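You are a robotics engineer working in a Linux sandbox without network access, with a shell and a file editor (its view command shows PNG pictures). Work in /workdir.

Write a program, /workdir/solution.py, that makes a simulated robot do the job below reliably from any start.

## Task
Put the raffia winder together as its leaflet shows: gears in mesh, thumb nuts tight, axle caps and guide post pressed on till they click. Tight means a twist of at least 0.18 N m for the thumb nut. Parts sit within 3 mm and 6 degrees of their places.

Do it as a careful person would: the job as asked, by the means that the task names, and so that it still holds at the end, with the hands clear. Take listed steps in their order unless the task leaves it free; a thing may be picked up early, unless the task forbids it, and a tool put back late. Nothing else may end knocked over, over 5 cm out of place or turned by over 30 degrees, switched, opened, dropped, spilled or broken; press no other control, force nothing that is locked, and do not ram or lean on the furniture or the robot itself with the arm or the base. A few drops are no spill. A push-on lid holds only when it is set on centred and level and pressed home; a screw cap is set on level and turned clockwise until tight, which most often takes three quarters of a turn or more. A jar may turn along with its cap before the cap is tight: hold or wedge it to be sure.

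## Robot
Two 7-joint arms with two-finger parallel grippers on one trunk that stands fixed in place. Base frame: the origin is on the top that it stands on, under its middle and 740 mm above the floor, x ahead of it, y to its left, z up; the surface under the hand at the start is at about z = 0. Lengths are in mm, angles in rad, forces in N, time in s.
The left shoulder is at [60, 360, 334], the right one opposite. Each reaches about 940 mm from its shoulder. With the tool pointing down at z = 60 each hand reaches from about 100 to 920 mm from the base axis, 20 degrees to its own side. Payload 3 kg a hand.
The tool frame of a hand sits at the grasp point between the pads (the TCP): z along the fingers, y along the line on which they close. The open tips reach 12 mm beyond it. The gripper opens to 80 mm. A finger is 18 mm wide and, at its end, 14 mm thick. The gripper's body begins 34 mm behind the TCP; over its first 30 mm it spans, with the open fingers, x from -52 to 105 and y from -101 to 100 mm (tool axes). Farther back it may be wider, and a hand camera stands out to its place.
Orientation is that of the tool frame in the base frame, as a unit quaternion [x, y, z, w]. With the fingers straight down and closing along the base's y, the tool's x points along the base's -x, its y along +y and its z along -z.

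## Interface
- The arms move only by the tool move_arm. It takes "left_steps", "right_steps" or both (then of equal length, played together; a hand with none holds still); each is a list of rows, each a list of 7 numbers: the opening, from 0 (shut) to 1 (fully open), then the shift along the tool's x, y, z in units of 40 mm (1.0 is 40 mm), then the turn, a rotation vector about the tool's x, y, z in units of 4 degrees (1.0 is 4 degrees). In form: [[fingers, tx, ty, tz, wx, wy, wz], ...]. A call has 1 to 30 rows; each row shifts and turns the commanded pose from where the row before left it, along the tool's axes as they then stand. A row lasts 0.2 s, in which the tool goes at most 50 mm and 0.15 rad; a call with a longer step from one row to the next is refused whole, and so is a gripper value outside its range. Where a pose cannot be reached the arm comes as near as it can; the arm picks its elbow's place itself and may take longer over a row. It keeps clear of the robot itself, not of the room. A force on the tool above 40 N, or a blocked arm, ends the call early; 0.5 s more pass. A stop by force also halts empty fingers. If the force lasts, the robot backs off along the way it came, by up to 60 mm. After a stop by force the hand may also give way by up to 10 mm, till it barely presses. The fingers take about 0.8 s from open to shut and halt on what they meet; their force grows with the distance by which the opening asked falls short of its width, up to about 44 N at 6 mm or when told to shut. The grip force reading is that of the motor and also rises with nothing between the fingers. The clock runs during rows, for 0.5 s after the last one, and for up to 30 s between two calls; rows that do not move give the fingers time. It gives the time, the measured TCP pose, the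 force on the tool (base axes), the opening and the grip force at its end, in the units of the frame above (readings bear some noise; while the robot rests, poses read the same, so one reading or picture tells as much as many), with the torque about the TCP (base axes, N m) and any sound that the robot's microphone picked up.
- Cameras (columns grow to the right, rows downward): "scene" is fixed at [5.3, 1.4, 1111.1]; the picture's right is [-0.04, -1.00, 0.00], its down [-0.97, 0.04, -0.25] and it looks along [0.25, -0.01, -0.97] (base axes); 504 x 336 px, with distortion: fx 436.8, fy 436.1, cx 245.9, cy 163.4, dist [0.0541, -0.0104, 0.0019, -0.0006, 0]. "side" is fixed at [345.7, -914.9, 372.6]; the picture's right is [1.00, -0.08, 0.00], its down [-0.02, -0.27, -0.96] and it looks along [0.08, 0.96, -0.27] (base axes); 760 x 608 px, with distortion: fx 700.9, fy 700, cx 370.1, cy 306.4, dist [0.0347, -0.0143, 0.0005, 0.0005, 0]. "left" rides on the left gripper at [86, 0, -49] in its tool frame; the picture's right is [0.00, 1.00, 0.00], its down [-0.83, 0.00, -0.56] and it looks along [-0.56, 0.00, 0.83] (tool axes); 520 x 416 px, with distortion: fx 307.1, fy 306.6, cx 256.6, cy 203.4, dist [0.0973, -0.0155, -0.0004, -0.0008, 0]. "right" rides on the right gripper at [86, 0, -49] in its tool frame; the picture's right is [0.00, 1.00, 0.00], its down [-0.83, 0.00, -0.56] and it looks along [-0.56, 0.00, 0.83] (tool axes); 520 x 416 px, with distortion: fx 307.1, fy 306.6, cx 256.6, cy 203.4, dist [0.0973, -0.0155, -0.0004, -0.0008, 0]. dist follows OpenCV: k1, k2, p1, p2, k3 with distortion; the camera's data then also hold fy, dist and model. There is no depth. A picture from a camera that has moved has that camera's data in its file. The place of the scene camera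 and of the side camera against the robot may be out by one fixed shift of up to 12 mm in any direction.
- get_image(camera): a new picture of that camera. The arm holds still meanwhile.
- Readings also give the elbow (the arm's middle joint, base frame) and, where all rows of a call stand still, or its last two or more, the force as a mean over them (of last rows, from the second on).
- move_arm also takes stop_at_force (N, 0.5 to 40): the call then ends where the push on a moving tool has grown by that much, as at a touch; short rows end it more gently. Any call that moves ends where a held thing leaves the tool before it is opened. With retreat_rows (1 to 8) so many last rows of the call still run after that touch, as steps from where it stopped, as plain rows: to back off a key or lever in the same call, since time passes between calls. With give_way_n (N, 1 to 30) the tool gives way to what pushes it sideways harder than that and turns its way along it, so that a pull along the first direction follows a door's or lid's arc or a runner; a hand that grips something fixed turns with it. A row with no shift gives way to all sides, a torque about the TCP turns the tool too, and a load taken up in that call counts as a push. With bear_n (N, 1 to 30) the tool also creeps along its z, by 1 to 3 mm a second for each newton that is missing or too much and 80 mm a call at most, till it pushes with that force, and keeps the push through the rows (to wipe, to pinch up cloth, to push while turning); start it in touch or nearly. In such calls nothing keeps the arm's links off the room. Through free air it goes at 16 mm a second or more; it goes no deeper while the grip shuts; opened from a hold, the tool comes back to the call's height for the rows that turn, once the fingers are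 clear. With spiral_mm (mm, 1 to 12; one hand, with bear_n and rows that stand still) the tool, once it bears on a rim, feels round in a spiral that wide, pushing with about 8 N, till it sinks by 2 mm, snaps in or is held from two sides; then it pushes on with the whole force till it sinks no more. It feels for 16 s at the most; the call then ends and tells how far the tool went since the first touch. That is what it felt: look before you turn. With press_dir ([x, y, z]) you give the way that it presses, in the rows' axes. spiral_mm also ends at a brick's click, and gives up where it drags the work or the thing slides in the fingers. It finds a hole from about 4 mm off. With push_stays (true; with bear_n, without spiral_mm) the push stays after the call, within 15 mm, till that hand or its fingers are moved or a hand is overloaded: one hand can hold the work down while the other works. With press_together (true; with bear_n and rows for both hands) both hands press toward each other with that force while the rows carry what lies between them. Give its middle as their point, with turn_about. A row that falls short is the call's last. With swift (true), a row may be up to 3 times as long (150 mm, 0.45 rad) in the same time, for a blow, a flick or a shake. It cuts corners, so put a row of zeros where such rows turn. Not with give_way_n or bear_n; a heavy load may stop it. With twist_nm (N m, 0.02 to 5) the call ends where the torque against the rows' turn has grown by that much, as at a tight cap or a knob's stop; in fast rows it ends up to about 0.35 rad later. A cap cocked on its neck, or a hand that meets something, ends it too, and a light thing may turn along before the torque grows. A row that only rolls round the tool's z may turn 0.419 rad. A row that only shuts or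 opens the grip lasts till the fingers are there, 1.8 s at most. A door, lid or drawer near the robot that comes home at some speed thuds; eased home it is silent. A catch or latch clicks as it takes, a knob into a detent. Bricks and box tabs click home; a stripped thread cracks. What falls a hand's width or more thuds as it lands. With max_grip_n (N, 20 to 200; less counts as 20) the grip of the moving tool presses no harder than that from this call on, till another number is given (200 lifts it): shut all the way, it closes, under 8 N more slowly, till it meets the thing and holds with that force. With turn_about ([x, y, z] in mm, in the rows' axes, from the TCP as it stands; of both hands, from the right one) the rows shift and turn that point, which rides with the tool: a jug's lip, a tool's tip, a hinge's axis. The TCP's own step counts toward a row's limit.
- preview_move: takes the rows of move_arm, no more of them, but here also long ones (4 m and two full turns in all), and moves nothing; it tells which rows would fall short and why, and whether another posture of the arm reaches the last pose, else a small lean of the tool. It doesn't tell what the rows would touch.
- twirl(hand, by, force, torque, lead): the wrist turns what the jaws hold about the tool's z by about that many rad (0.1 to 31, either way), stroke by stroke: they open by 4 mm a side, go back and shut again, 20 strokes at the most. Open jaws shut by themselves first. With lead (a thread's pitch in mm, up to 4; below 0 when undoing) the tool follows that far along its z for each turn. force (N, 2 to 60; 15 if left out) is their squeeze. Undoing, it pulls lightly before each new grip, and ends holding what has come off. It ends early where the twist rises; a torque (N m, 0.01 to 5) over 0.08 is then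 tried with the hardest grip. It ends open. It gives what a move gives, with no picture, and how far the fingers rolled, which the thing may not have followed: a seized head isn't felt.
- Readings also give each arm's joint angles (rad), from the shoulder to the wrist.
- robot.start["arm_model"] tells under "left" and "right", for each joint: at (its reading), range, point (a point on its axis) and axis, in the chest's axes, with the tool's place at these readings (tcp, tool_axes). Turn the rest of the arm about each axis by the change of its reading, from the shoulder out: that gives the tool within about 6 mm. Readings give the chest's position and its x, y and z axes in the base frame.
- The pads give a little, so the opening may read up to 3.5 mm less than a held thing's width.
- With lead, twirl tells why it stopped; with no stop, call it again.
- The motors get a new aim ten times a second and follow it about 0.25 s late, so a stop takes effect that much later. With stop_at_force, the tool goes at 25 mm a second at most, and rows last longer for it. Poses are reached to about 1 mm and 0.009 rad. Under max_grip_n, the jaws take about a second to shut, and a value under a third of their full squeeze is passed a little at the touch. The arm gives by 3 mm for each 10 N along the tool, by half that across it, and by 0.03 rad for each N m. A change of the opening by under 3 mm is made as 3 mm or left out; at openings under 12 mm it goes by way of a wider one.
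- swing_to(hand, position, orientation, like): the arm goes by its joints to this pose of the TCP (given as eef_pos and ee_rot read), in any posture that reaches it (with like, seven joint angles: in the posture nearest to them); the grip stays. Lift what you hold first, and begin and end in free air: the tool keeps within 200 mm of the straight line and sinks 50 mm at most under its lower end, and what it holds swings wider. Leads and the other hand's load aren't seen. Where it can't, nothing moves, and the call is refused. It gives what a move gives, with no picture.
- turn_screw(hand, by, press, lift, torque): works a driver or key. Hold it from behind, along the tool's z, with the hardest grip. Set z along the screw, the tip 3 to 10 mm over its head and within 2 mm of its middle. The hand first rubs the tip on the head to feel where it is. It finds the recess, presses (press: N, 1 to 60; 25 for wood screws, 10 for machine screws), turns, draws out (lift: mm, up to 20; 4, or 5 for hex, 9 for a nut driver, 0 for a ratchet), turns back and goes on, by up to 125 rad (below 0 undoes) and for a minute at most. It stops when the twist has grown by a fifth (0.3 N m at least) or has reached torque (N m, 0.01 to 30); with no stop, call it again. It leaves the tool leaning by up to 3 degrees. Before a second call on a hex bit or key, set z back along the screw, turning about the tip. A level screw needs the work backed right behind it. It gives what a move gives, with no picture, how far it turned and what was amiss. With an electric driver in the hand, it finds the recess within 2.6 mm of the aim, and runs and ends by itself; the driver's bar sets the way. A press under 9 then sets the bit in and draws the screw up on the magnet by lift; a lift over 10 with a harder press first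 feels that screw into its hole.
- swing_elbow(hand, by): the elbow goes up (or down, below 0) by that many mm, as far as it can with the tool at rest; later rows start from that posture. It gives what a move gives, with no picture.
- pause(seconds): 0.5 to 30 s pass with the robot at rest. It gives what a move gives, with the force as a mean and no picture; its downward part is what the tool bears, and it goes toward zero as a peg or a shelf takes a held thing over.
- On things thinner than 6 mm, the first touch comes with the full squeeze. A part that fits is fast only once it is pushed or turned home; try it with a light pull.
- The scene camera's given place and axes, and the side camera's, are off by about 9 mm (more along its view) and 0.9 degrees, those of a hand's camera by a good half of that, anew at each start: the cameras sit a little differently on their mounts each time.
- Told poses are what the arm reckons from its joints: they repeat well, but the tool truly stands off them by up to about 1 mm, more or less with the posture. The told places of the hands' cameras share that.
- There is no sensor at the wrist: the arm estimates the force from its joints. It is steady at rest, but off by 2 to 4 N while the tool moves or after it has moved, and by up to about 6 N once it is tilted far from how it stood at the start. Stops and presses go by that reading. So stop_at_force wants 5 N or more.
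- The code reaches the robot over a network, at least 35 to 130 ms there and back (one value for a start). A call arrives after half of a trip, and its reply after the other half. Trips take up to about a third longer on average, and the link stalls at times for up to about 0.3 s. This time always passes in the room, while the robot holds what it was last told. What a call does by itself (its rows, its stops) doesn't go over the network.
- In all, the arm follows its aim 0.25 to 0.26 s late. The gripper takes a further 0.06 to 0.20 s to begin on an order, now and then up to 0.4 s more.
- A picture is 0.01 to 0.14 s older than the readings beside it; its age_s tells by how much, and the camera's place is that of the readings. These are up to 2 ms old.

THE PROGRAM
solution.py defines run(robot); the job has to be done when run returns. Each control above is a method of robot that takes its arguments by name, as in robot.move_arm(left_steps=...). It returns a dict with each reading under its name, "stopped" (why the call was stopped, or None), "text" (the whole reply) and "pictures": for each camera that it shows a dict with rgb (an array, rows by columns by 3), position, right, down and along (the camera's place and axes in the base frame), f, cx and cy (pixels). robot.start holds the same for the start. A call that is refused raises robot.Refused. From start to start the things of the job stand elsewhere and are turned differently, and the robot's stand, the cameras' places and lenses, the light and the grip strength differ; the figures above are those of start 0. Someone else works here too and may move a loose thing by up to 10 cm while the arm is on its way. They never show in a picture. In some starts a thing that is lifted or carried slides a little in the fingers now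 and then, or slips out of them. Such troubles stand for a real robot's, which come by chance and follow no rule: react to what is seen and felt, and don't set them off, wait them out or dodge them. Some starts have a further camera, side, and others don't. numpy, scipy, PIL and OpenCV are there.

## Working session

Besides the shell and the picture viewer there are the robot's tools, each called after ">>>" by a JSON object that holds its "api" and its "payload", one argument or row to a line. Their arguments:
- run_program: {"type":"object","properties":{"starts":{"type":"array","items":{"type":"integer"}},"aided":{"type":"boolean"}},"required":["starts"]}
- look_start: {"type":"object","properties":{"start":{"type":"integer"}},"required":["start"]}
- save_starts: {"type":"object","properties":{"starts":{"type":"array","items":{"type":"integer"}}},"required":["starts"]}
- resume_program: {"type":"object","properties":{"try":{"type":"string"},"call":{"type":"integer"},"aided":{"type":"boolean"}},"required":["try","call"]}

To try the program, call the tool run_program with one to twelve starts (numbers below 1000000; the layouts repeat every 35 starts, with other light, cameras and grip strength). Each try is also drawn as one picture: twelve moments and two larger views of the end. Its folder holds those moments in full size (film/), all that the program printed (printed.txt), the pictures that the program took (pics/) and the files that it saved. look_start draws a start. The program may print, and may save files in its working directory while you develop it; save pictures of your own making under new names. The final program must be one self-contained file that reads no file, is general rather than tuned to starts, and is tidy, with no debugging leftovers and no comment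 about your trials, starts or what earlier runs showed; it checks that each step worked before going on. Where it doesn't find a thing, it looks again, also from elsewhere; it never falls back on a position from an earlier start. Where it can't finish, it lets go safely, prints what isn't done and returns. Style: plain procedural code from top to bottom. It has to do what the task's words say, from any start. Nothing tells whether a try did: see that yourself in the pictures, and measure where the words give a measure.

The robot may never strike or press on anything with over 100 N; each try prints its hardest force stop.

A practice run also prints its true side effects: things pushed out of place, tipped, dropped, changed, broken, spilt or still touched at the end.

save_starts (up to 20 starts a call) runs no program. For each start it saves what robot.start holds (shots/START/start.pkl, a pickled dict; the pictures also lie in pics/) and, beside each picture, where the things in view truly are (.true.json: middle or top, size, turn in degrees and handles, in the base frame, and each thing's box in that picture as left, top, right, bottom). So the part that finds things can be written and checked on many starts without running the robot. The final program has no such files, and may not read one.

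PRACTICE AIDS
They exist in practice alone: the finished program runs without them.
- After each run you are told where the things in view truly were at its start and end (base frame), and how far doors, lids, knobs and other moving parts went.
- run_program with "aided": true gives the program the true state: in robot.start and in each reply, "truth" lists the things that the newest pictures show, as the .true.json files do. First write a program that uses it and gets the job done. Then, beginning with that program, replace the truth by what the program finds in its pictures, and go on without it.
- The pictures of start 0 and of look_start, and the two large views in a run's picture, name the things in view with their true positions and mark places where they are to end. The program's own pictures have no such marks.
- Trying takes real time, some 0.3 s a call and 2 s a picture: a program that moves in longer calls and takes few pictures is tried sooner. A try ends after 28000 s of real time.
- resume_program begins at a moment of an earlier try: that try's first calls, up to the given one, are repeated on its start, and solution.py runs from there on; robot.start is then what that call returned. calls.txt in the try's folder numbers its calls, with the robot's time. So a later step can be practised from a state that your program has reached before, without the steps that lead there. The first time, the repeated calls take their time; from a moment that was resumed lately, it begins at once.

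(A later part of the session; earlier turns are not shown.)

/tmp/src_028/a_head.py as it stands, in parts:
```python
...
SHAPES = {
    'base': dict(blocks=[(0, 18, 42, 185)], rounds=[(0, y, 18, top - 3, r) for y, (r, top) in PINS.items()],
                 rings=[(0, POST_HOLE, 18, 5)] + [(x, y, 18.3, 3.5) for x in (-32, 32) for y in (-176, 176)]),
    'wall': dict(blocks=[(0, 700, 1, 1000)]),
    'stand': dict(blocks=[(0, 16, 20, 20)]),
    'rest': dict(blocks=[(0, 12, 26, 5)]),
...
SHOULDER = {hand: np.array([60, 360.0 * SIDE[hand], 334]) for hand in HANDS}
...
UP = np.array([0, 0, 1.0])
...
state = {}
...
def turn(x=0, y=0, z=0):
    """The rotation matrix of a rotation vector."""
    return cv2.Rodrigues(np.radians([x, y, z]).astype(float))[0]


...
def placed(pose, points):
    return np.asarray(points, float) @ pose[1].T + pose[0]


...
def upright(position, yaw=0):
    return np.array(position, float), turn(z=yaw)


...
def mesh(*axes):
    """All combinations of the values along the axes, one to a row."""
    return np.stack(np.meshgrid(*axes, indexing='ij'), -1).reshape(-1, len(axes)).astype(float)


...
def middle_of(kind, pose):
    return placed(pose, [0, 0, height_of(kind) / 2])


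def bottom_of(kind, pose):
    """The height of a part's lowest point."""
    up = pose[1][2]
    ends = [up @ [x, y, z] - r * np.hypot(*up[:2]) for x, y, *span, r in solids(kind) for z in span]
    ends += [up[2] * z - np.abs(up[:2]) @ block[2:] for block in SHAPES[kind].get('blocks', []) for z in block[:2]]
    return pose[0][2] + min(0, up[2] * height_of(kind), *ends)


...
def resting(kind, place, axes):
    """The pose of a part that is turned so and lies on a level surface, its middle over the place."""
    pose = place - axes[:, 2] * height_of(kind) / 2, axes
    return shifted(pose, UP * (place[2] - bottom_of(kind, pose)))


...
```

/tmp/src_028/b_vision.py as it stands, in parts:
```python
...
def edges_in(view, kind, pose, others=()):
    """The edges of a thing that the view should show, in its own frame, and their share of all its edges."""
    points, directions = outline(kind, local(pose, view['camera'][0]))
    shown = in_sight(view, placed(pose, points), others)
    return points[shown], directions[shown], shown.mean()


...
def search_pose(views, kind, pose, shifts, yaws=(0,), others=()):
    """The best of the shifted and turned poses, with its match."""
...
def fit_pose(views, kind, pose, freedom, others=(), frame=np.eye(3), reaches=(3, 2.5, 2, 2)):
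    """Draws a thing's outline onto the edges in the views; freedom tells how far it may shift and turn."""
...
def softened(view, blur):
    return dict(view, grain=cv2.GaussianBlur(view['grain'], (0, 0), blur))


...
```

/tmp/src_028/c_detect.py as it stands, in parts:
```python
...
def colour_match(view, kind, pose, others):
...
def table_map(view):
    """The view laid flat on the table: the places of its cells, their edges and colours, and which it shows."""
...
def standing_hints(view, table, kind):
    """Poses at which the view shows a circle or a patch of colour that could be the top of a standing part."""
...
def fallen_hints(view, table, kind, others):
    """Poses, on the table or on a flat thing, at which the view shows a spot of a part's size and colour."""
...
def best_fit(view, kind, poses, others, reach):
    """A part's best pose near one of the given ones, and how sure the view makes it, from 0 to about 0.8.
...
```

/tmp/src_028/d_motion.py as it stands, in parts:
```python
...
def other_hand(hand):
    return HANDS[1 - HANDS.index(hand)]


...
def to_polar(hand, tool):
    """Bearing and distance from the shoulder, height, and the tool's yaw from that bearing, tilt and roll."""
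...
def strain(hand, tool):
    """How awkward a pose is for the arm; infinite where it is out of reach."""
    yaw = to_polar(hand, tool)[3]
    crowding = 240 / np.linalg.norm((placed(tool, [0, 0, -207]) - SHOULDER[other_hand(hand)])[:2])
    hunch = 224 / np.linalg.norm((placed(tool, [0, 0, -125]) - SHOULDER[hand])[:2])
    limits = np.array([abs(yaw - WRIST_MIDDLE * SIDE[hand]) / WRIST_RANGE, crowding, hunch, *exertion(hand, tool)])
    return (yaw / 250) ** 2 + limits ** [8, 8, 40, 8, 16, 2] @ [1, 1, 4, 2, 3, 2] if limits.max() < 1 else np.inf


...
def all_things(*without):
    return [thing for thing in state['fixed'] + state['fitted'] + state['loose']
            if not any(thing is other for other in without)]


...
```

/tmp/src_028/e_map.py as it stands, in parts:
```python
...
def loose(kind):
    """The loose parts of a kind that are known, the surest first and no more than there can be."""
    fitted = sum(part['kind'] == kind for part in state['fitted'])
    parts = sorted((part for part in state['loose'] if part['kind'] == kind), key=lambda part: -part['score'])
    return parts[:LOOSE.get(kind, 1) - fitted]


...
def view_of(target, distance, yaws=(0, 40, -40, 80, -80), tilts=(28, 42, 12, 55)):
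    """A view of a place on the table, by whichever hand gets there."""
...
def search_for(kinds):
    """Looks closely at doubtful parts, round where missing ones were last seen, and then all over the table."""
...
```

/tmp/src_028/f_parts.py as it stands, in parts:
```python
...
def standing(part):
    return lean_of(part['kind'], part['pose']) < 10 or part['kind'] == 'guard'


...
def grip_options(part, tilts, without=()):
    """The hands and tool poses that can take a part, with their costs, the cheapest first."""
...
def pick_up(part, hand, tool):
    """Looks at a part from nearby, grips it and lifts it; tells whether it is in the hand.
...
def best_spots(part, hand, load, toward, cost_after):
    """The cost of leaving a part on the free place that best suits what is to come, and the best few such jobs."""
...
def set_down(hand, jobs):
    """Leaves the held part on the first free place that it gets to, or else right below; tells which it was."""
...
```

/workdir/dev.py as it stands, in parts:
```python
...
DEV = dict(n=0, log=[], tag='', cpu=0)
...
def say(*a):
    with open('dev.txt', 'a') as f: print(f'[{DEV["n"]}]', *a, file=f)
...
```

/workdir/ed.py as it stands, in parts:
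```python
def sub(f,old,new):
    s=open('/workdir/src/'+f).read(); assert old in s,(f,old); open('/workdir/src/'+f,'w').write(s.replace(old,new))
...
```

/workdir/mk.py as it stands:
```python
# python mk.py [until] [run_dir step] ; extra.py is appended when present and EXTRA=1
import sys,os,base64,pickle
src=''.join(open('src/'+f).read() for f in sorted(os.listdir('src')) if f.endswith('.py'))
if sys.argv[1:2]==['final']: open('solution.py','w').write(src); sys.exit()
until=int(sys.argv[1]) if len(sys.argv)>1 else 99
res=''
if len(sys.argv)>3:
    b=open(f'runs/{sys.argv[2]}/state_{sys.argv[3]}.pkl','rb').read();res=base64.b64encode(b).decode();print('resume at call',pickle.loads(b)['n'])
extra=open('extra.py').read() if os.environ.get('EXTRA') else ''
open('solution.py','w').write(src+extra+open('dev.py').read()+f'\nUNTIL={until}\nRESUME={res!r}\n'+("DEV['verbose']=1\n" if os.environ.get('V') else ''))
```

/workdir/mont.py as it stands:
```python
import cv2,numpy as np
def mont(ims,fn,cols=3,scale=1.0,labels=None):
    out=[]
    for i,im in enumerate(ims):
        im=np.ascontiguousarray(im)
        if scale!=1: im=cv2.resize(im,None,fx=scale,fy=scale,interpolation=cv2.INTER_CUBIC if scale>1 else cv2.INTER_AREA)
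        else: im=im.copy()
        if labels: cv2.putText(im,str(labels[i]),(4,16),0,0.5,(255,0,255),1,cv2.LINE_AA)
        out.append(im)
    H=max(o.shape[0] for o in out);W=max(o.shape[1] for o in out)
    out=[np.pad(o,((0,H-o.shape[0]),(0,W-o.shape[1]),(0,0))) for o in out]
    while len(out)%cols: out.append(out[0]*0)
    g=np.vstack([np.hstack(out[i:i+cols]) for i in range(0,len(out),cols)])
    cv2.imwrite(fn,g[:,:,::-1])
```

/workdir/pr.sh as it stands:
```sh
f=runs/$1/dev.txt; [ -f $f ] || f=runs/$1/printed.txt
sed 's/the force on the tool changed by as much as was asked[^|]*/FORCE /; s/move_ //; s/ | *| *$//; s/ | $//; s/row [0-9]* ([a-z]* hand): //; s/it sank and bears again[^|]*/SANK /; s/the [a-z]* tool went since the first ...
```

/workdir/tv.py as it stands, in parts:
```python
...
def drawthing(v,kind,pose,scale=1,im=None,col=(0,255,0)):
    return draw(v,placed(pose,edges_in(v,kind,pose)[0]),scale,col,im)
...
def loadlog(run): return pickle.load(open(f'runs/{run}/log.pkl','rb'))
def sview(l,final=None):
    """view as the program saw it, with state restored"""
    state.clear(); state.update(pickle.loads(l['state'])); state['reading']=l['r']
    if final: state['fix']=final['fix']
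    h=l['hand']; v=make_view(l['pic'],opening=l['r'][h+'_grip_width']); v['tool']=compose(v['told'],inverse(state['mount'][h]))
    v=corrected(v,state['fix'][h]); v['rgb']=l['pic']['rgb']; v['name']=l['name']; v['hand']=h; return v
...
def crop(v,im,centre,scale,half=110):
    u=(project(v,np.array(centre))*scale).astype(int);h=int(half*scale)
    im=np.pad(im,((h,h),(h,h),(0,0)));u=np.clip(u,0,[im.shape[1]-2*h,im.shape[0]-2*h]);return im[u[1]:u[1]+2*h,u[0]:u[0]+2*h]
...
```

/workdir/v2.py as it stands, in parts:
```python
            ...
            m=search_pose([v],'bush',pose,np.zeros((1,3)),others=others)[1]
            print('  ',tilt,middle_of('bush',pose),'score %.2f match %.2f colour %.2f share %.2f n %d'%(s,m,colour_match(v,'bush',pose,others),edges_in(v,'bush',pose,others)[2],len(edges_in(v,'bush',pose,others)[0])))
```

View /tmp/a.png

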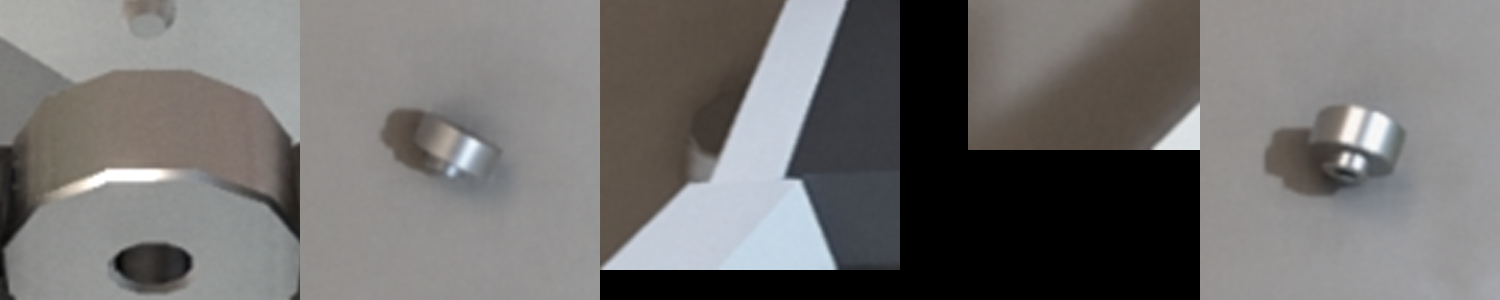

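```bash
cd /workdir; export OMP_NUM_THREADS=1 OPENBLAS_NUM_THREADS=1; python evf.py 028_start3 028_start18 028_start19; cat > v3.py <<'E'
from tv import *
for l in loadlog('028_start3'):
    n=int(l['name'].split()[0])
    if n in (423,433):
        v=sview(l); c=np.array([244,-58,13.]); kind='nut'
        others=all_things(*[p for p in state['loose'] if p['kind']==kind])
        table=table_map(v)
        H=standing_hints(v,table,kind)+list(fallen_hints(v,table,kind,others))
        print(n,len(H),[(i,h[0].round(),round(colour_match(v,kind,h,others),2)) for i,h in enumerate(H) if np.linalg.norm((h[0]-c)[:2])<20])
        for tilt in (0,90,180):
            poses=[resting(kind,c*[1,1,0],turn(z=y)@turn(y=tilt)) for y in (range(0,360,10) if tilt==90 else [0])]
            pose,s=best_fit(v,kind,poses,others,6)
            m=search_pose([v],kind,pose,np.zeros((1,3)),others=others)[1]
            print('  ',tilt,middle_of(kind,pose),pose[1][:,2],'score %.2f match %.2f colour %.2f share %.2f n %d'%(s,m,colour_match(v,kind,pose,others),edges_in(v,kind,pose,others)[2],len(edges_in(v,kind,pose,others)[0])))
E
python v3.py
```

```text
start3 134 bush FALSE([232. -86.   5.] 0 0.80 d284) FALSE([132.  58.   9.] 90 0.52 d339) 3.0s
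start3 367 nut FALSE([ 632. -534.   13.] 90 0.54 d381) 8.9s
start3 392 nut ok(180 0.67 d288 e0.3) FALSE([ 487. -309.   13.] 90 0.58 d287) FALSE([ 453. -419.    7.] 180 0.45 d333) FALSE([580.  22.  13.] 90 0.50 d403) 9.6s
start3 396 nut ok(180 0.71 d147 e0.9) FALSE([ 469. -298.   13.] 90 0.41 d147) 6.2s
start3 409 nut ok(180 0.58 d281 e0.4) FALSE([101. -70.  13.] 90 0.56 d304) FALSE([119. -14.  13.] 90 0.43 d303) 7.6s
start3 412 nut ok(180 0.53 d149 e0.9) 5.3s
start3 423 nut FALSE([100. -72.  13.] 90 0.46 d305) MISS(90 d277) 8.5s
start3 426 nut FALSE([ 92. -79.  13.] 90 0.40 d188) 8.0s
start3 430 nut FALSE([88.  1. 13.] 90 0.46 d184) FALSE([-14. -62.  13.] 90 0.47 d231) FALSE([173. -39.  13.] 90 0.42 d180) FALSE([202. -79.  13.] 90 0.42 d194) 7.5s
start3 433 nut FALSE([ 393. -202.   65.] 90 0.46 d278) FALSE([112. -11.  13.] 90 0.51 d356) FALSE([ 510. -147.   13.] 90 0.40 d342) MISS(90 d289) 9.1s
start18 234 nut FALSE([ 488. -119.   13.] 90 0.49 d346) 8.5s
start18 256 nut FALSE([184. -27.  13.] 90 0.44 d126) 8.0s
423 51 [(1, array([245., -62.,   0.]), np.float32(1.0)), (7, array([247., -60.,   0.]), np.float32(1.0))]
   0 [247.33 -61.04   6.78] [-0. -0.  1.] score 0.35 match 0.35 colour 1.00 share 1.00 n 65
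   90 [242.36 -62.5   12.59] [0.87 0.49 0.  ] score 0.38 match 0.38 colour 1.00 share 1.00 n 73
   180 [243.69 -58.33   6.8 ] [-0. -0. -1.] score 0.39 match 0.39 colour 0.99 share 1.00 n 117
433 52 [(1, array([245., -58.,   0.]), np.float32(0.87)), (9, array([242., -57.,   0.]), np.float32(0.87))]
   0 [241.38 -59.97   6.82] [ 0. -0.  1.] score 0.29 match 0.29 colour 0.85 share 1.00 n 67
   90 [240.85 -60.28  12.6 ] [ 0.86  0.52 -0.  ] score 0.37 match 0.37 colour 0.90 share 1.00 n 55
   180 [238.46 -59.92   6.79] [ 0. -0. -1.] score 0.32 match 0.32 colour 0.91 share 1.00 n 115
```

View /tmp/a.png

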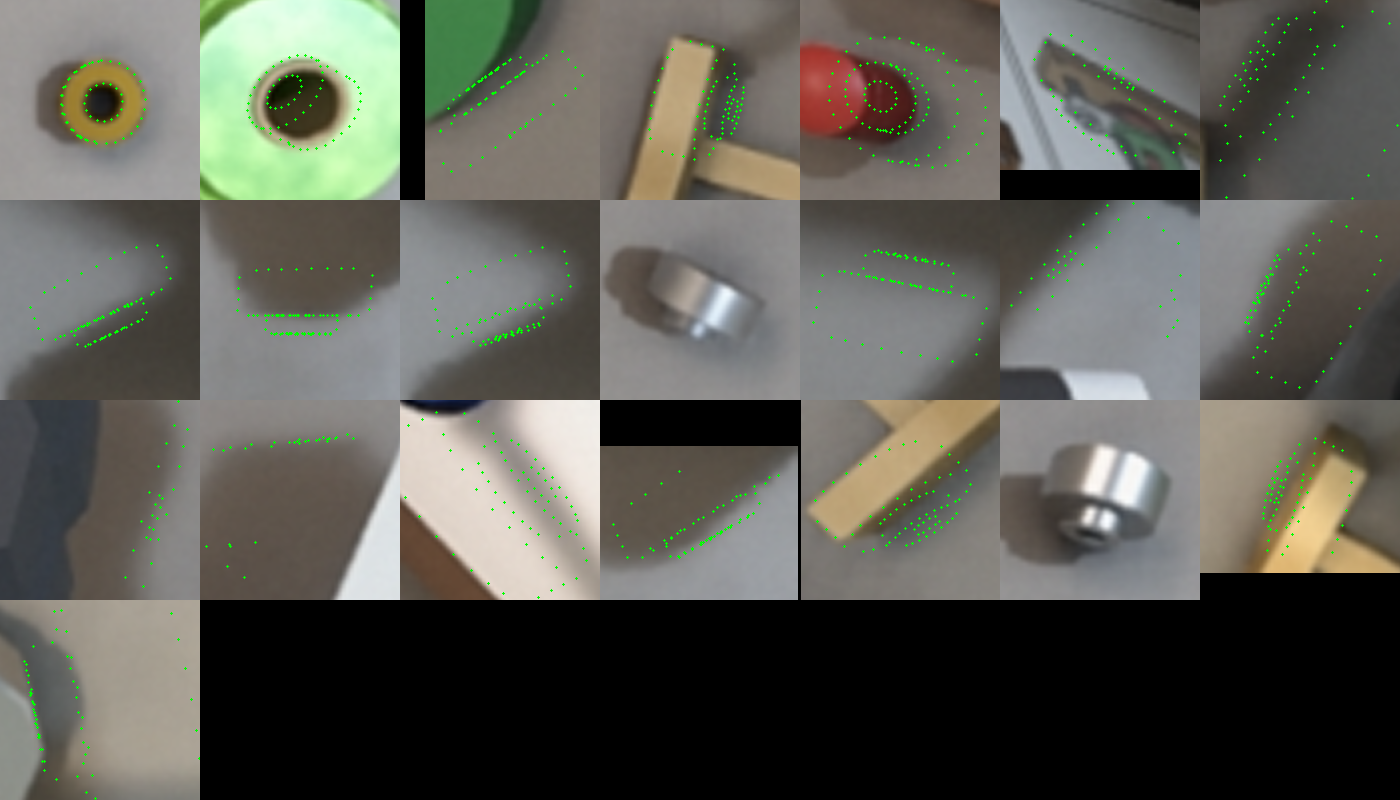

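```bash
cd /workdir; python - <<'E'
from ed import *
sub('d_motion.py',"""    crowding = 240 / np.linalg.norm((placed(tool, [0, 0, -207]) - SHOULDER[other_hand(hand)])[:2])""",
"""    hand_line = placed(tool, [[0, 0, 0], [0, 0, -207]])
    crowding = 235 / np.linalg.norm((hand_line - SHOULDER[other_hand(hand)])[:, :2], axis=1).min()""")
E
cp extra.py extra_drop.py; cat > extra_lay.py <<'E'

# DEV: lays small parts on their sides and takes pictures of them
def lay(kind, n):
    global END_TILTS
    keep = END_TILTS
    parts = [p for p in loose(kind) if standing(p)]
    options = [(c, h, t, p) for p in parts for c, h, t in grip_options(p, (-28, 45, 53)) if abs(to_polar(h, t)[4]) > 20]
    for c, hand, tool, part in sorted(options, key=lambda o: o[0])[:3]:
        END_TILTS = (62,) if to_polar(hand, tool)[4] < 0 else (-28,)
        if pick_up(part, hand, tool):
            load = state['load'][hand]; load['standing'] = False
            jobs = best_spots(part, hand, load, part['pose'][0], lambda left: 0)[1]
            set_down(hand, jobs)
            END_TILTS = keep
            return state['last seen'][kind].copy()
    END_TILTS = keep
_survey = survey
def survey():
    _survey()
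    for n, kind in enumerate(LAY):
        DEV['tag'] = 'lay'
        place = lay(kind, n)
        say('LAID', kind, place)
        if place is None: continue
        if PICTURES:
            state['fixed'].append(dict(kind='core', pose=upright(place - 25 * UP)))
            DEV['tag'] = f'lying {kind} {place[0]:.0f} {place[1]:.0f}'
            for d, y in ((300, 0), (200, 50), (200, -50), (260, -80), (160, 10)):
                view_of(place, d, (y, y + 30, y - 30))
        else:
            search_for([state['to find'].pop()])
    if PICTURES: raise KeyboardInterrupt
LAY = ['nut', 'cap', 'pillar', 'bush', 'nut', 'cap']; PICTURES = True
E
cp extra_lay.py extra.py; EXTRA=1 python mk.py
```

```text
(no output)
```

>>> {"api": "run_program", "payload": {
  "starts": [39,46,64,79],
  "aided": true
}}

```text
start 39: the program ran to its end; ended at 430 s after 213 calls; force stops 0; side effects: none; picture: runs/029_start39/film.png
truly, at the start (base frame, mm): brass bush middle [369.0, 218.0, 5.0], turned -5.0 degrees; brass bush middle [456.0, -49.0, 5.0], turned -37.0 degrees; brass bush middle [144.0, -4.0, 5.0], turned -153.0 degrees; large gear middle [207.0, -262.0, 20.0], turned 115.0 degrees; small gear middle [272.0, -371.0, 20.0], turned -153.0 degrees; middle gear middle [132.0, -115.0, 9.0], turned 7.0 degrees; pillar middle [202.0, 36.0, 14.0], turned 149.0 degrees; pillar middle [448.0, -159.0, 14.0], turned 74.0 degrees; gear guard middle [500.0, -35.0, 15.0], turned -90.0 degrees; hand wheel middle [602.0, -347.0, 20.0], turned -68.0 degrees; reel middle [287.0, 367.0, 27.0], turned 14.0 degrees; card core middle [258.0, -37.0, 24.0], turned 151.0 degrees; top flange middle [394.0, 319.0, 9.0], turned -95.0 degrees; small raffia spool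 middle [445.0, 218.0, 25.0], turned -154.0 degrees; thumb nut middle [481.0, -343.0, 7.0], turned 82.0 degrees; thumb nut middle [455.0, -280.0, 7.0], turned -85.0 degrees
truly, at the end (base frame, mm): brass bush middle [369.0, 218.0, 5.0], turned -5.0 degrees; brass bush middle [456.0, -49.0, 5.0], turned -37.0 degrees; brass bush middle [126.0, 165.0, 9.0], turned 43.0 degrees; large gear middle [207.0, -262.0, 20.0], turned 115.0 degrees; small gear middle [272.0, -371.0, 20.0], turned -153.0 degrees; middle gear middle [132.0, -115.0, 9.0], turned 7.0 degrees; pillar middle [200.0, -500.0, 8.0], turned -131.0 degrees; pillar middle [448.0, -159.0, 14.0], turned 74.0 degrees; gear guard middle [500.0, -35.0, 15.0], turned -90.0 degrees; hand wheel middle [602.0, -347.0, 20.0], turned -68.0 degrees; reel middle [287.0, 367.0, 27.0], turned 14.0 degrees; card core middle [258.0, -37.0, 24.0], turned 151.0 degrees; top flange middle [394.0, 319.0, 9.0], turned -95.0 degrees; small raffia spool middle [445.0, 218.0, 25.0], turned -154.0 degrees; thumb nut middle [380.0, -502.0, 13.0], turned -105.0 degrees; thumb nut middle [381.0, -400.0, 13.0], turned 105.0 degrees
Stopped: the cap slipped from the fingers. Not fitted: bush, bush, bush, small gear, middle gear, large gear, pillar, pillar, guard, nut, nut, wheel, reel, core, flange, cap, cap, spool, post

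start 46: the program ran to its end; ended at 489 s after 247 calls; force stops 0; side effects: none; picture: runs/029_start46/film.png
truly, at the start (base frame, mm): brass bush middle [339.0, 275.0, 5.0], turned -151.0 degrees; brass bush middle [316.0, 140.0, 5.0], turned 86.0 degrees; brass bush middle [449.0, -37.0, 5.0], turned -128.0 degrees; large gear middle [156.0, -230.0, 20.0], turned -35.0 degrees; small gear middle [222.0, -48.0, 20.0], turned 140.0 degrees; middle gear middle [261.0, -214.0, 9.0], turned 44.0 degrees; pillar middle [301.0, 11.0, 14.0], turned -36.0 degrees; pillar middle [279.0, -101.0, 14.0], turned 149.0 degrees; gear guard middle [500.0, -85.0, 15.0], turned -90.0 degrees; hand wheel middle [435.0, -361.0, 20.0], turned 100.0 degrees; reel middle [332.0, 204.0, 27.0], turned 33.0 degrees; card core middle [109.0, -44.0, 24.0], turned -97.0 degrees; top flange middle [515.0, 248.0, 9.0], turned -26.0 degrees; small raffia spool middle [341.0, 353.0, 25.0], turned 167.0 degrees; thumb nut middle [538.0, -502.0, 7.0], turned -121.0 degrees; thumb nut middle [501.0, -453.0, 7.0], turned -111.0 degrees
truly, at the end (base frame, mm): brass bush middle [339.0, 275.0, 5.0], turned -151.0 degrees; brass bush middle [137.0, 110.0, 5.0], turned 43.0 degrees; brass bush middle [449.0, -37.0, 5.0], turned -128.0 degrees; large gear middle [156.0, -230.0, 20.0], turned -35.0 degrees; small gear middle [222.0, -48.0, 20.0], turned 140.0 degrees; middle gear middle [261.0, -214.0, 9.0], turned 44.0 degrees; pillar middle [202.0, -478.0, 8.0], turned -127.0 degrees; pillar middle [279.0, -101.0, 14.0], turned 149.0 degrees; gear guard middle [500.0, -85.0, 15.0], turned -90.0 degrees; hand wheel middle [435.0, -361.0, 20.0], turned 100.0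 degrees; reel middle [332.0, 204.0, 27.0], turned 33.0 degrees; card core middle [109.0, -44.0, 24.0], turned -97.0 degrees; top flange middle [515.0, 248.0, 9.0], turned -26.0 degrees; small raffia spool middle [341.0, 353.0, 25.0], turned 167.0 degrees; thumb nut middle [320.0, -499.0, 13.0], turned 60.0 degrees; thumb nut middle [499.0, -525.0, 7.0], turned -97.0 degrees

start 64: the program ran to its end; ended at 451 s after 233 calls; force stops 0; side effects: none; picture: runs/029_start64/film.png
truly, at the start (base frame, mm): brass bush middle [298.0, 149.0, 5.0], turned -153.0 degrees; brass bush middle [470.0, -131.0, 5.0], turned 3.0 degrees; brass bush middle [449.0, 73.0, 5.0], turned 126.0 degrees; large gear middle [143.0, -195.0, 20.0], turned -4.0 degrees; small gear middle [240.0, -106.0, 20.0], turned -161.0 degrees; middle gear middle [214.0, 20.0, 9.0], turned 15.0 degrees; pillar middle [297.0, 272.0, 14.0], turned 10.0 degrees; pillar middle [276.0, 9.0, 14.0], turned 159.0 degrees; gear guard middle [500.0, 15.0, 15.0], turned -90.0 degrees; hand wheel middle [350.0, -408.0, 20.0], turned -174.0 degrees; reel middle [458.0, 339.0, 27.0], turned -93.0 degrees; card core middle [229.0, 210.0, 24.0], turned 109.0 degrees; top flange middle [281.0, 377.0, 9.0], turned 99.0 degrees; small raffia spool middle [468.0, 470.0, 25.0], turned -127.0 degrees; thumb nut middle [417.0, -337.0, 7.0], turned 15.0 degrees; thumb nut middle [411.0, -267.0, 7.0], turned 114.0 degrees
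truly, at the end (base frame, mm): brass bush middle [242.0, -300.0, 9.0], turned -75.0 degrees; brass bush middle [470.0, -131.0, 5.0], turned 3.0 degrees; brass bush middle [449.0, 73.0, 5.0], turned 126.0 degrees; large gear middle [143.0, -195.0, 20.0], turned -4.0 degrees; small gear middle [240.0, -106.0, 20.0], turned -161.0 degrees; middle gear middle [214.0, 20.0, 9.0], turned 15.0 degrees; pillar middle [196.0, 496.0, 8.0], turned -35.0 degrees; pillar middle [276.0, 9.0, 14.0], turned 159.0 degrees; gear guard middle [500.0, 15.0, 15.0], turned -90.0 degrees; hand wheel middle [350.0, -408.0, 20.0], turned -174.0 degrees; reel middle [458.0, 339.0, 27.0], turned -93.0 degrees; card core middle [229.0, 210.0, 24.0], turned 109.0 degrees; top flange middle [281.0, 377.0, 9.0], turned 99.0 degrees; small raffia spool middle [468.0, 470.0, 25.0], turned -127.0 degrees; thumb nut middle [220.0, -500.0, 13.0], turned -135.0 degrees; thumb nut middle [483.0, -335.0, 7.0], turned -157.0 degrees

start 79: the program ran to its end; ended at 461 s after 234 calls; force stops 0; side effects: none; picture: runs/029_start79/film.png
truly, at the start (base frame, mm): brass bush middle [252.0, 170.0, 5.0], turned -52.0 degrees; brass bush middle [317.0, -26.0, 5.0], turned 106.0 degrees; brass bush middle [303.0, -111.0, 5.0], turned -122.0 degrees; large gear middle [398.0, -470.0, 20.0], turned 113.0 degrees; small gear middle [165.0, -229.0, 20.0], turned 65.0 degrees; middle gear middle [281.0, 67.0, 9.0], turned 94.0 degrees; pillar middle [172.0, 56.0, 14.0], turned -76.0 degrees; pillar middle [206.0, 180.0, 14.0], turned 152.0 degrees; gear guard middle [500.0, -35.0, 15.0], turned -90.0 degrees; hand wheel middle [485.0, -263.0, 20.0], turned -167.0 degrees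; reel middle [527.0, 378.0, 27.0], turned 94.0 degrees; card core middle [131.0, 168.0, 24.0], turned -27.0 degrees; top flange middle [400.0, 351.0, 9.0], turned -12.0 degrees; small raffia spool middle [533.0, 228.0, 25.0], turned -62.0 degrees; thumb nut middle [267.0, -53.0, 7.0], turned 30.0 degrees; thumb nut middle [528.0, -402.0, 7.0], turned 167.0 degrees
truly, at the end (base frame, mm): brass bush middle [262.0, 460.0, 9.0], turned 120.0 degrees; brass bush middle [317.0, -26.0, 5.0], turned 106.0 degrees; brass bush middle [303.0, -111.0, 5.0], turned -122.0 degrees; large gear middle [398.0, -470.0, 20.0], turned 113.0 degrees; small gear middle [165.0, -229.0, 20.0], turned 65.0 degrees; middle gear middle [281.0, 67.0, 9.0], turned 94.0 degrees; pillar middle [263.0, 303.0, 8.0], turned 73.0 degrees; pillar middle [206.0, 180.0, 14.0], turned 152.0 degrees; gear guard middle [500.0, -35.0, 15.0], turned -90.0 degrees; hand wheel middle [485.0, -263.0, 20.0], turned -167.0 degrees; reel middle [527.0, 378.0, 27.0], turned 94.0 degrees; card core middle [131.0, 168.0, 24.0], turned -27.0 degrees; top flange middle [400.0, 351.0, 9.0], turned -12.0 degrees; small raffia spool middle [533.0, 228.0, 25.0], turned -62.0 degrees; thumb nut middle [179.0, -20.0, 13.0], turned 30.0 degrees; thumb nut middle [218.0, -503.0, 13.0], turned 45.0 degrees
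```

```bash
cd /workdir; export OMP_NUM_THREADS=1 OPENBLAS_NUM_THREADS=1; for s in 39 46 64 79; do sh pr.sh 029_start$s 130 | grep 'pick\|set down\|LAID\|limit' | sed 's/score [0-9.]* //; s/err.*//' | tr '\n' ';' | cut -c1-1300; echo; done; cat > v4.py <<'E'
from tv import *
rows=[]
for s in (39,46,64,79):
    ims=[]
    for l in loadlog(f'029_start{s}'):
        w=l['name'].split()
        if len(w)>2 and w[1]=='lying':
            v=sview(l); c=np.array([float(w[3]),float(w[4]),10]); d=np.linalg.norm(v['camera'][0]-c)
            if d<215 and (not ims or ims[-1][0]!=w[2:]):
                im=crop(v,cv2.resize(v['rgb'],None,fx=2,fy=2,interpolation=cv2.INTER_CUBIC),c,2,55); ims.append((w[2:],im))
    ims=[i[1] for i in ims]; ims+=[ims[0]*0]*(6-len(ims)); rows.append(np.hstack(ims))
cv2.imwrite('/tmp/a.png',np.vstack(rows)[...,::-1])
E
python v4.py
```

```text
[64] pick nut [480.9 -343.2 -0.2] r422 y133 t-28 ro-0 True w 24.7 ;[70] set down True [390.9 -502.8 71.9] r360 y8 t62 ro0;[70] LAID nut [389.2 -503.2 0. ];[91] pick cap [501.4 -419.9 -0.3] r447 y128 t-28 ro0 True w 16.9 ;[97] set down True [487.2 -427. 71.6] r432 y-36 t62 ro-0;[97] LAID cap [487.8 -426.8 0. ];[119] pick pillar [202.3 36.8 0.4] r423 y155 t-28 ro-0 True w 16.5 ;[125] set down True [208.9 -509.3 82.4] r211 y0 t62 ro0;[125] LAID pillar [208.9 -509.6 0. ];[150] pick bush [142. -4.3 0.2] l374 y-148 t-28 ro-0 True w 16.8 ;[156] set down True [128.8 151.7 71.5] l219 y27 t62 ro0;[156] LAID bush [129.2 151.6 0. ];[182] pick nut [454.7 -279.4 -0.2] r404 y124 t-28 ro-0 True w 24.7 ;[188] set down True [390.7 -397. 72.6] r333 y22 t62 ro-0;[188] LAID nut [391.1 -397. 0. ];[209] pick cap [375.4 -302.6 -0.6] r322 y140 t-28 ro-0 True w 17.1 ;

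[66] pick nut [537.4 -502. 0. ] r500 y137 t-28 ro0 True w 25.1 ;[72] set down True [328.5 -504.9 71.6] r305 y-2 t62 ro-0;[72] LAID nut [328.7 -505.1 0. ];[94] pick cap [277.9 -303.8 -0.7] r229 y166 t-28 ro0 True w 16.8 ;[100] set down True [267.6 -365. 72.5] r208 y-28 t62 ro-0;[100] LAID cap [267.8 -365. 0. ];[122] pick pillar [302.4 10.1 0.2] r443 y-102 t-28 ro0 True w 17.2 ;[127] set down True [211.3 -489.7 82.4] r199 y-4 t62 ro-0;[127] LAID pillar [211.6 -490. 0. ];[150] pick bush [315.8 139.3 -0.2] r563 y177 t-28 ro0 True w 17.2 ;[163] set down True [131.9 101.6 71.8] r467 y-81 t62 ro0;[163] LAID bush [132. 101. 0.];[198] pick nut [500.8 -452. 0.1] r451 y132 t-28 ro0 True w 24.8 ;[205] set down True [504.5 -508.8 71.7] r469 y-42 t62 ro0;[205] LAID nut [504.2 -509.5 0. ];[226] pick cap [478.2 -267.8 -0.5] r430 y122 t-28 ro-0 True w 17.2 ;[232] set down True [563. -409.3 72.4] r505 y-69 t62 ro0;[232] LAID cap [562.8 -409.8 0. ];

[64] pick nut [416.7 -336.9 0.1] r360 y146 t-28 ro-0 True w 24.4 ;[71] set down True [226.9 -505.9 72.2] r222 y-4 t62 ro0;[71] LAID nut [226.1 -506.4 0. ];[95] pick cap [117.9 24.3 -0.3] l344 y-145 t-28 ro-0 True w 17.0 ;[102] set down True [126.8 133.4 71.5] l236 y28 t62 ro0;[102] LAID cap [126.9 134. 0. ];[126] pick pillar [294.6 272. 0.1] l254 y-160 t-28 ro0 True w 16.8 ;[133] set down True [209.7 508.4 82.3] l211 y-0 t62 ro-0;[133] LAID pillar [209.5 509.4 0. ];[157] pick bush [299.8 149. -0.1] r561 y-65 t-28 ro0 True w 16.8 ;[162] set down True [253.5 -296.6 72.4] r204 y-3 t62 ro-0;[162] LAID bush [253.6 -296.2 0. ];[184] pick nut [411.4 -267.9 0.1] r364 y150 t-28 ro0 True w 24.7 ;[191] set down True [449.7 -302.8 71.6] r394 y-23 t62 ro0;[191] LAID nut [449.4 -303.5 0. ];[212] pick cap [450.1 -184. -0.5] r429 y126 t-28 ro-0 True w 17.0 ;[218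] set down True [506.3 -447.6 72.6] r455 y-34 t62 ro0;[218] LAID cap [506.5 -446.7 0. ];

[64] pick nut [527.7 -402.3 -0.1] r472 y140 t-28 ro-0 True w 25.1 ;[71] set down True [227.5 -506.5 72. ] r223 y-4 t62 ro0;[71] LAID nut [227.5 -508. 0. ];[94] pick cap [333.9 -390.4 -0.6] r279 y172 t-28 ro0 True w 16.9 ;[100] set down True [289.5 -360.4 71.7] r230 y-0 t62 ro0;[100] LAID cap [289.3 -359.8 0. ];[124] pick pillar [172.3 54.7 -0. ] l326 y-140 t-28 ro-0 True w 17.3 ;[130] set down True [272.1 296.2 83.9] l221 y2 t62 ro-0;[130] LAID pillar [271.8 296.4 0. ];[152] pick bush [252.8 169.3 -0.1] l271 y-121 t-28 ro0 True w 16.9 ;[158] set down True [270.6 466.3 72.5] l236 y3 t62 ro0;[158] LAID bush [270.5 466.1 0. ];[180] pick nut [267.5 -52.8 -0.2] l462 y94 t-28 ro0 True w 25.1 ;[185] set down True [183.9 -29. 72. ] l408 y13 t62 ro-0;[185] LAID nut [184.4 -28.6 0. ];[213] pick cap [264.3 -190.2 -0.6] l589 y-155 t-28 ro-0 True w 17.0 ;[219] set down True [185.4 71.3 72. ] l315 y6 t62 ro-0;[219] LAID cap [186.2 71.9 0. ];
```

View /tmp/a.png

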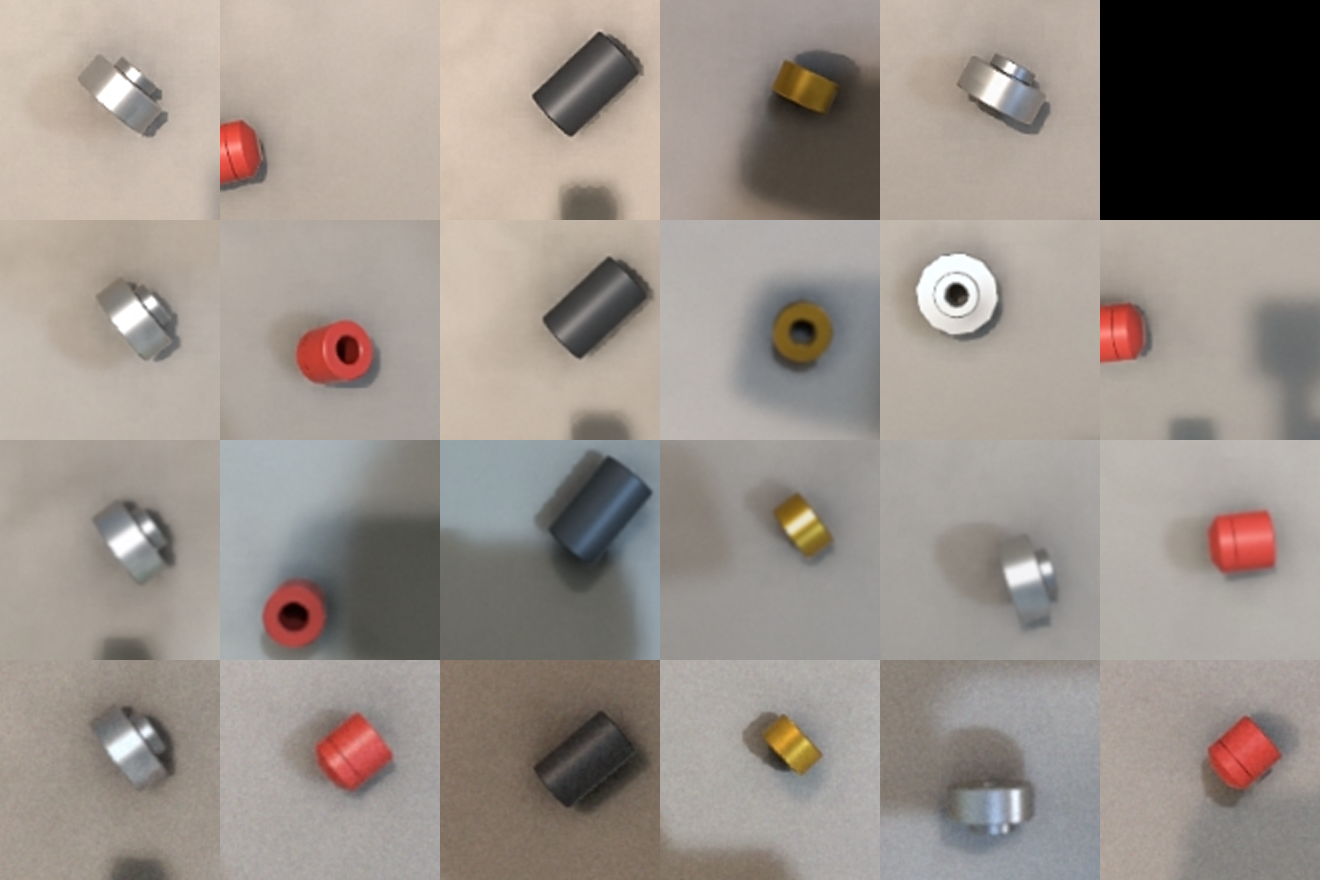

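```bash
cd /workdir; export OMP_NUM_THREADS=1 OPENBLAS_NUM_THREADS=1; cat > v5.py <<'E'
from tv import *
SHAPES['cap']['rings']=[(0,0,0,4),(0,0,12,9.1),(0,0,20,4.5)]
ims=[]
for s,which in ((64,1),(79,0),(79,1),(46,0),(64,0)):
    L=[l for l in loadlog(f'029_start{s}') if l['name'].split()[1:3]==['lying','cap']]
    tags=list(dict.fromkeys(tuple(l['name'].split()[3:]) for l in L)); L=[l for l in L if tuple(l['name'].split()[3:])==tags[which]]
    V=[sview(l) for l in L]; c=np.array([*map(float,tags[which]),0])
    best=max((search_pose([softened(v,1) for v in V],'cap',resting('cap',c,turn(z=y)@turn(y=t)),mesh(range(-30,31,2),range(-30,31,2),[0])) for t,y in [(90,y) for y in range(0,360,15)]+[(180,0)]),key=lambda f:f[1])
    pose,m=fit_pose(V,'cap',best[0],np.array([3,3,1,0,0,5]))
    print(s,middle_of('cap',pose),pose[1][:,2],m,bottom_of('cap',pose))
    ims.append(np.hstack([crop(v,drawthing(v,'cap',pose,5),middle_of('cap',pose),5,28) for v in V[1:5]]))
cv2.imwrite('/tmp/a.png',np.vstack(ims)[...,::-1])
E
python v5.py
```

```text
64 [ 499.52 -440.84    9.9 ] [0.7  0.71 0.  ] 0.7180220033153641 0.799541512016237
79 [ 280.87 -358.61   12.29] [0. 1. 0.] 0.675537590662915 3.188810281508445
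79 [186.04  83.8    4.2 ] [ 0.89  0.45 -0.  ] 0.6467565068979703 -4.898040726974769
46 [ 268.68 -359.08    8.26] [ 0.  0. -1.] 0.5952096114579095 -1.7386767252701176
64 [139.29 117.27  10.12] [ 0. -0. -1.] 0.805127908646062 0.11829087729348942
```

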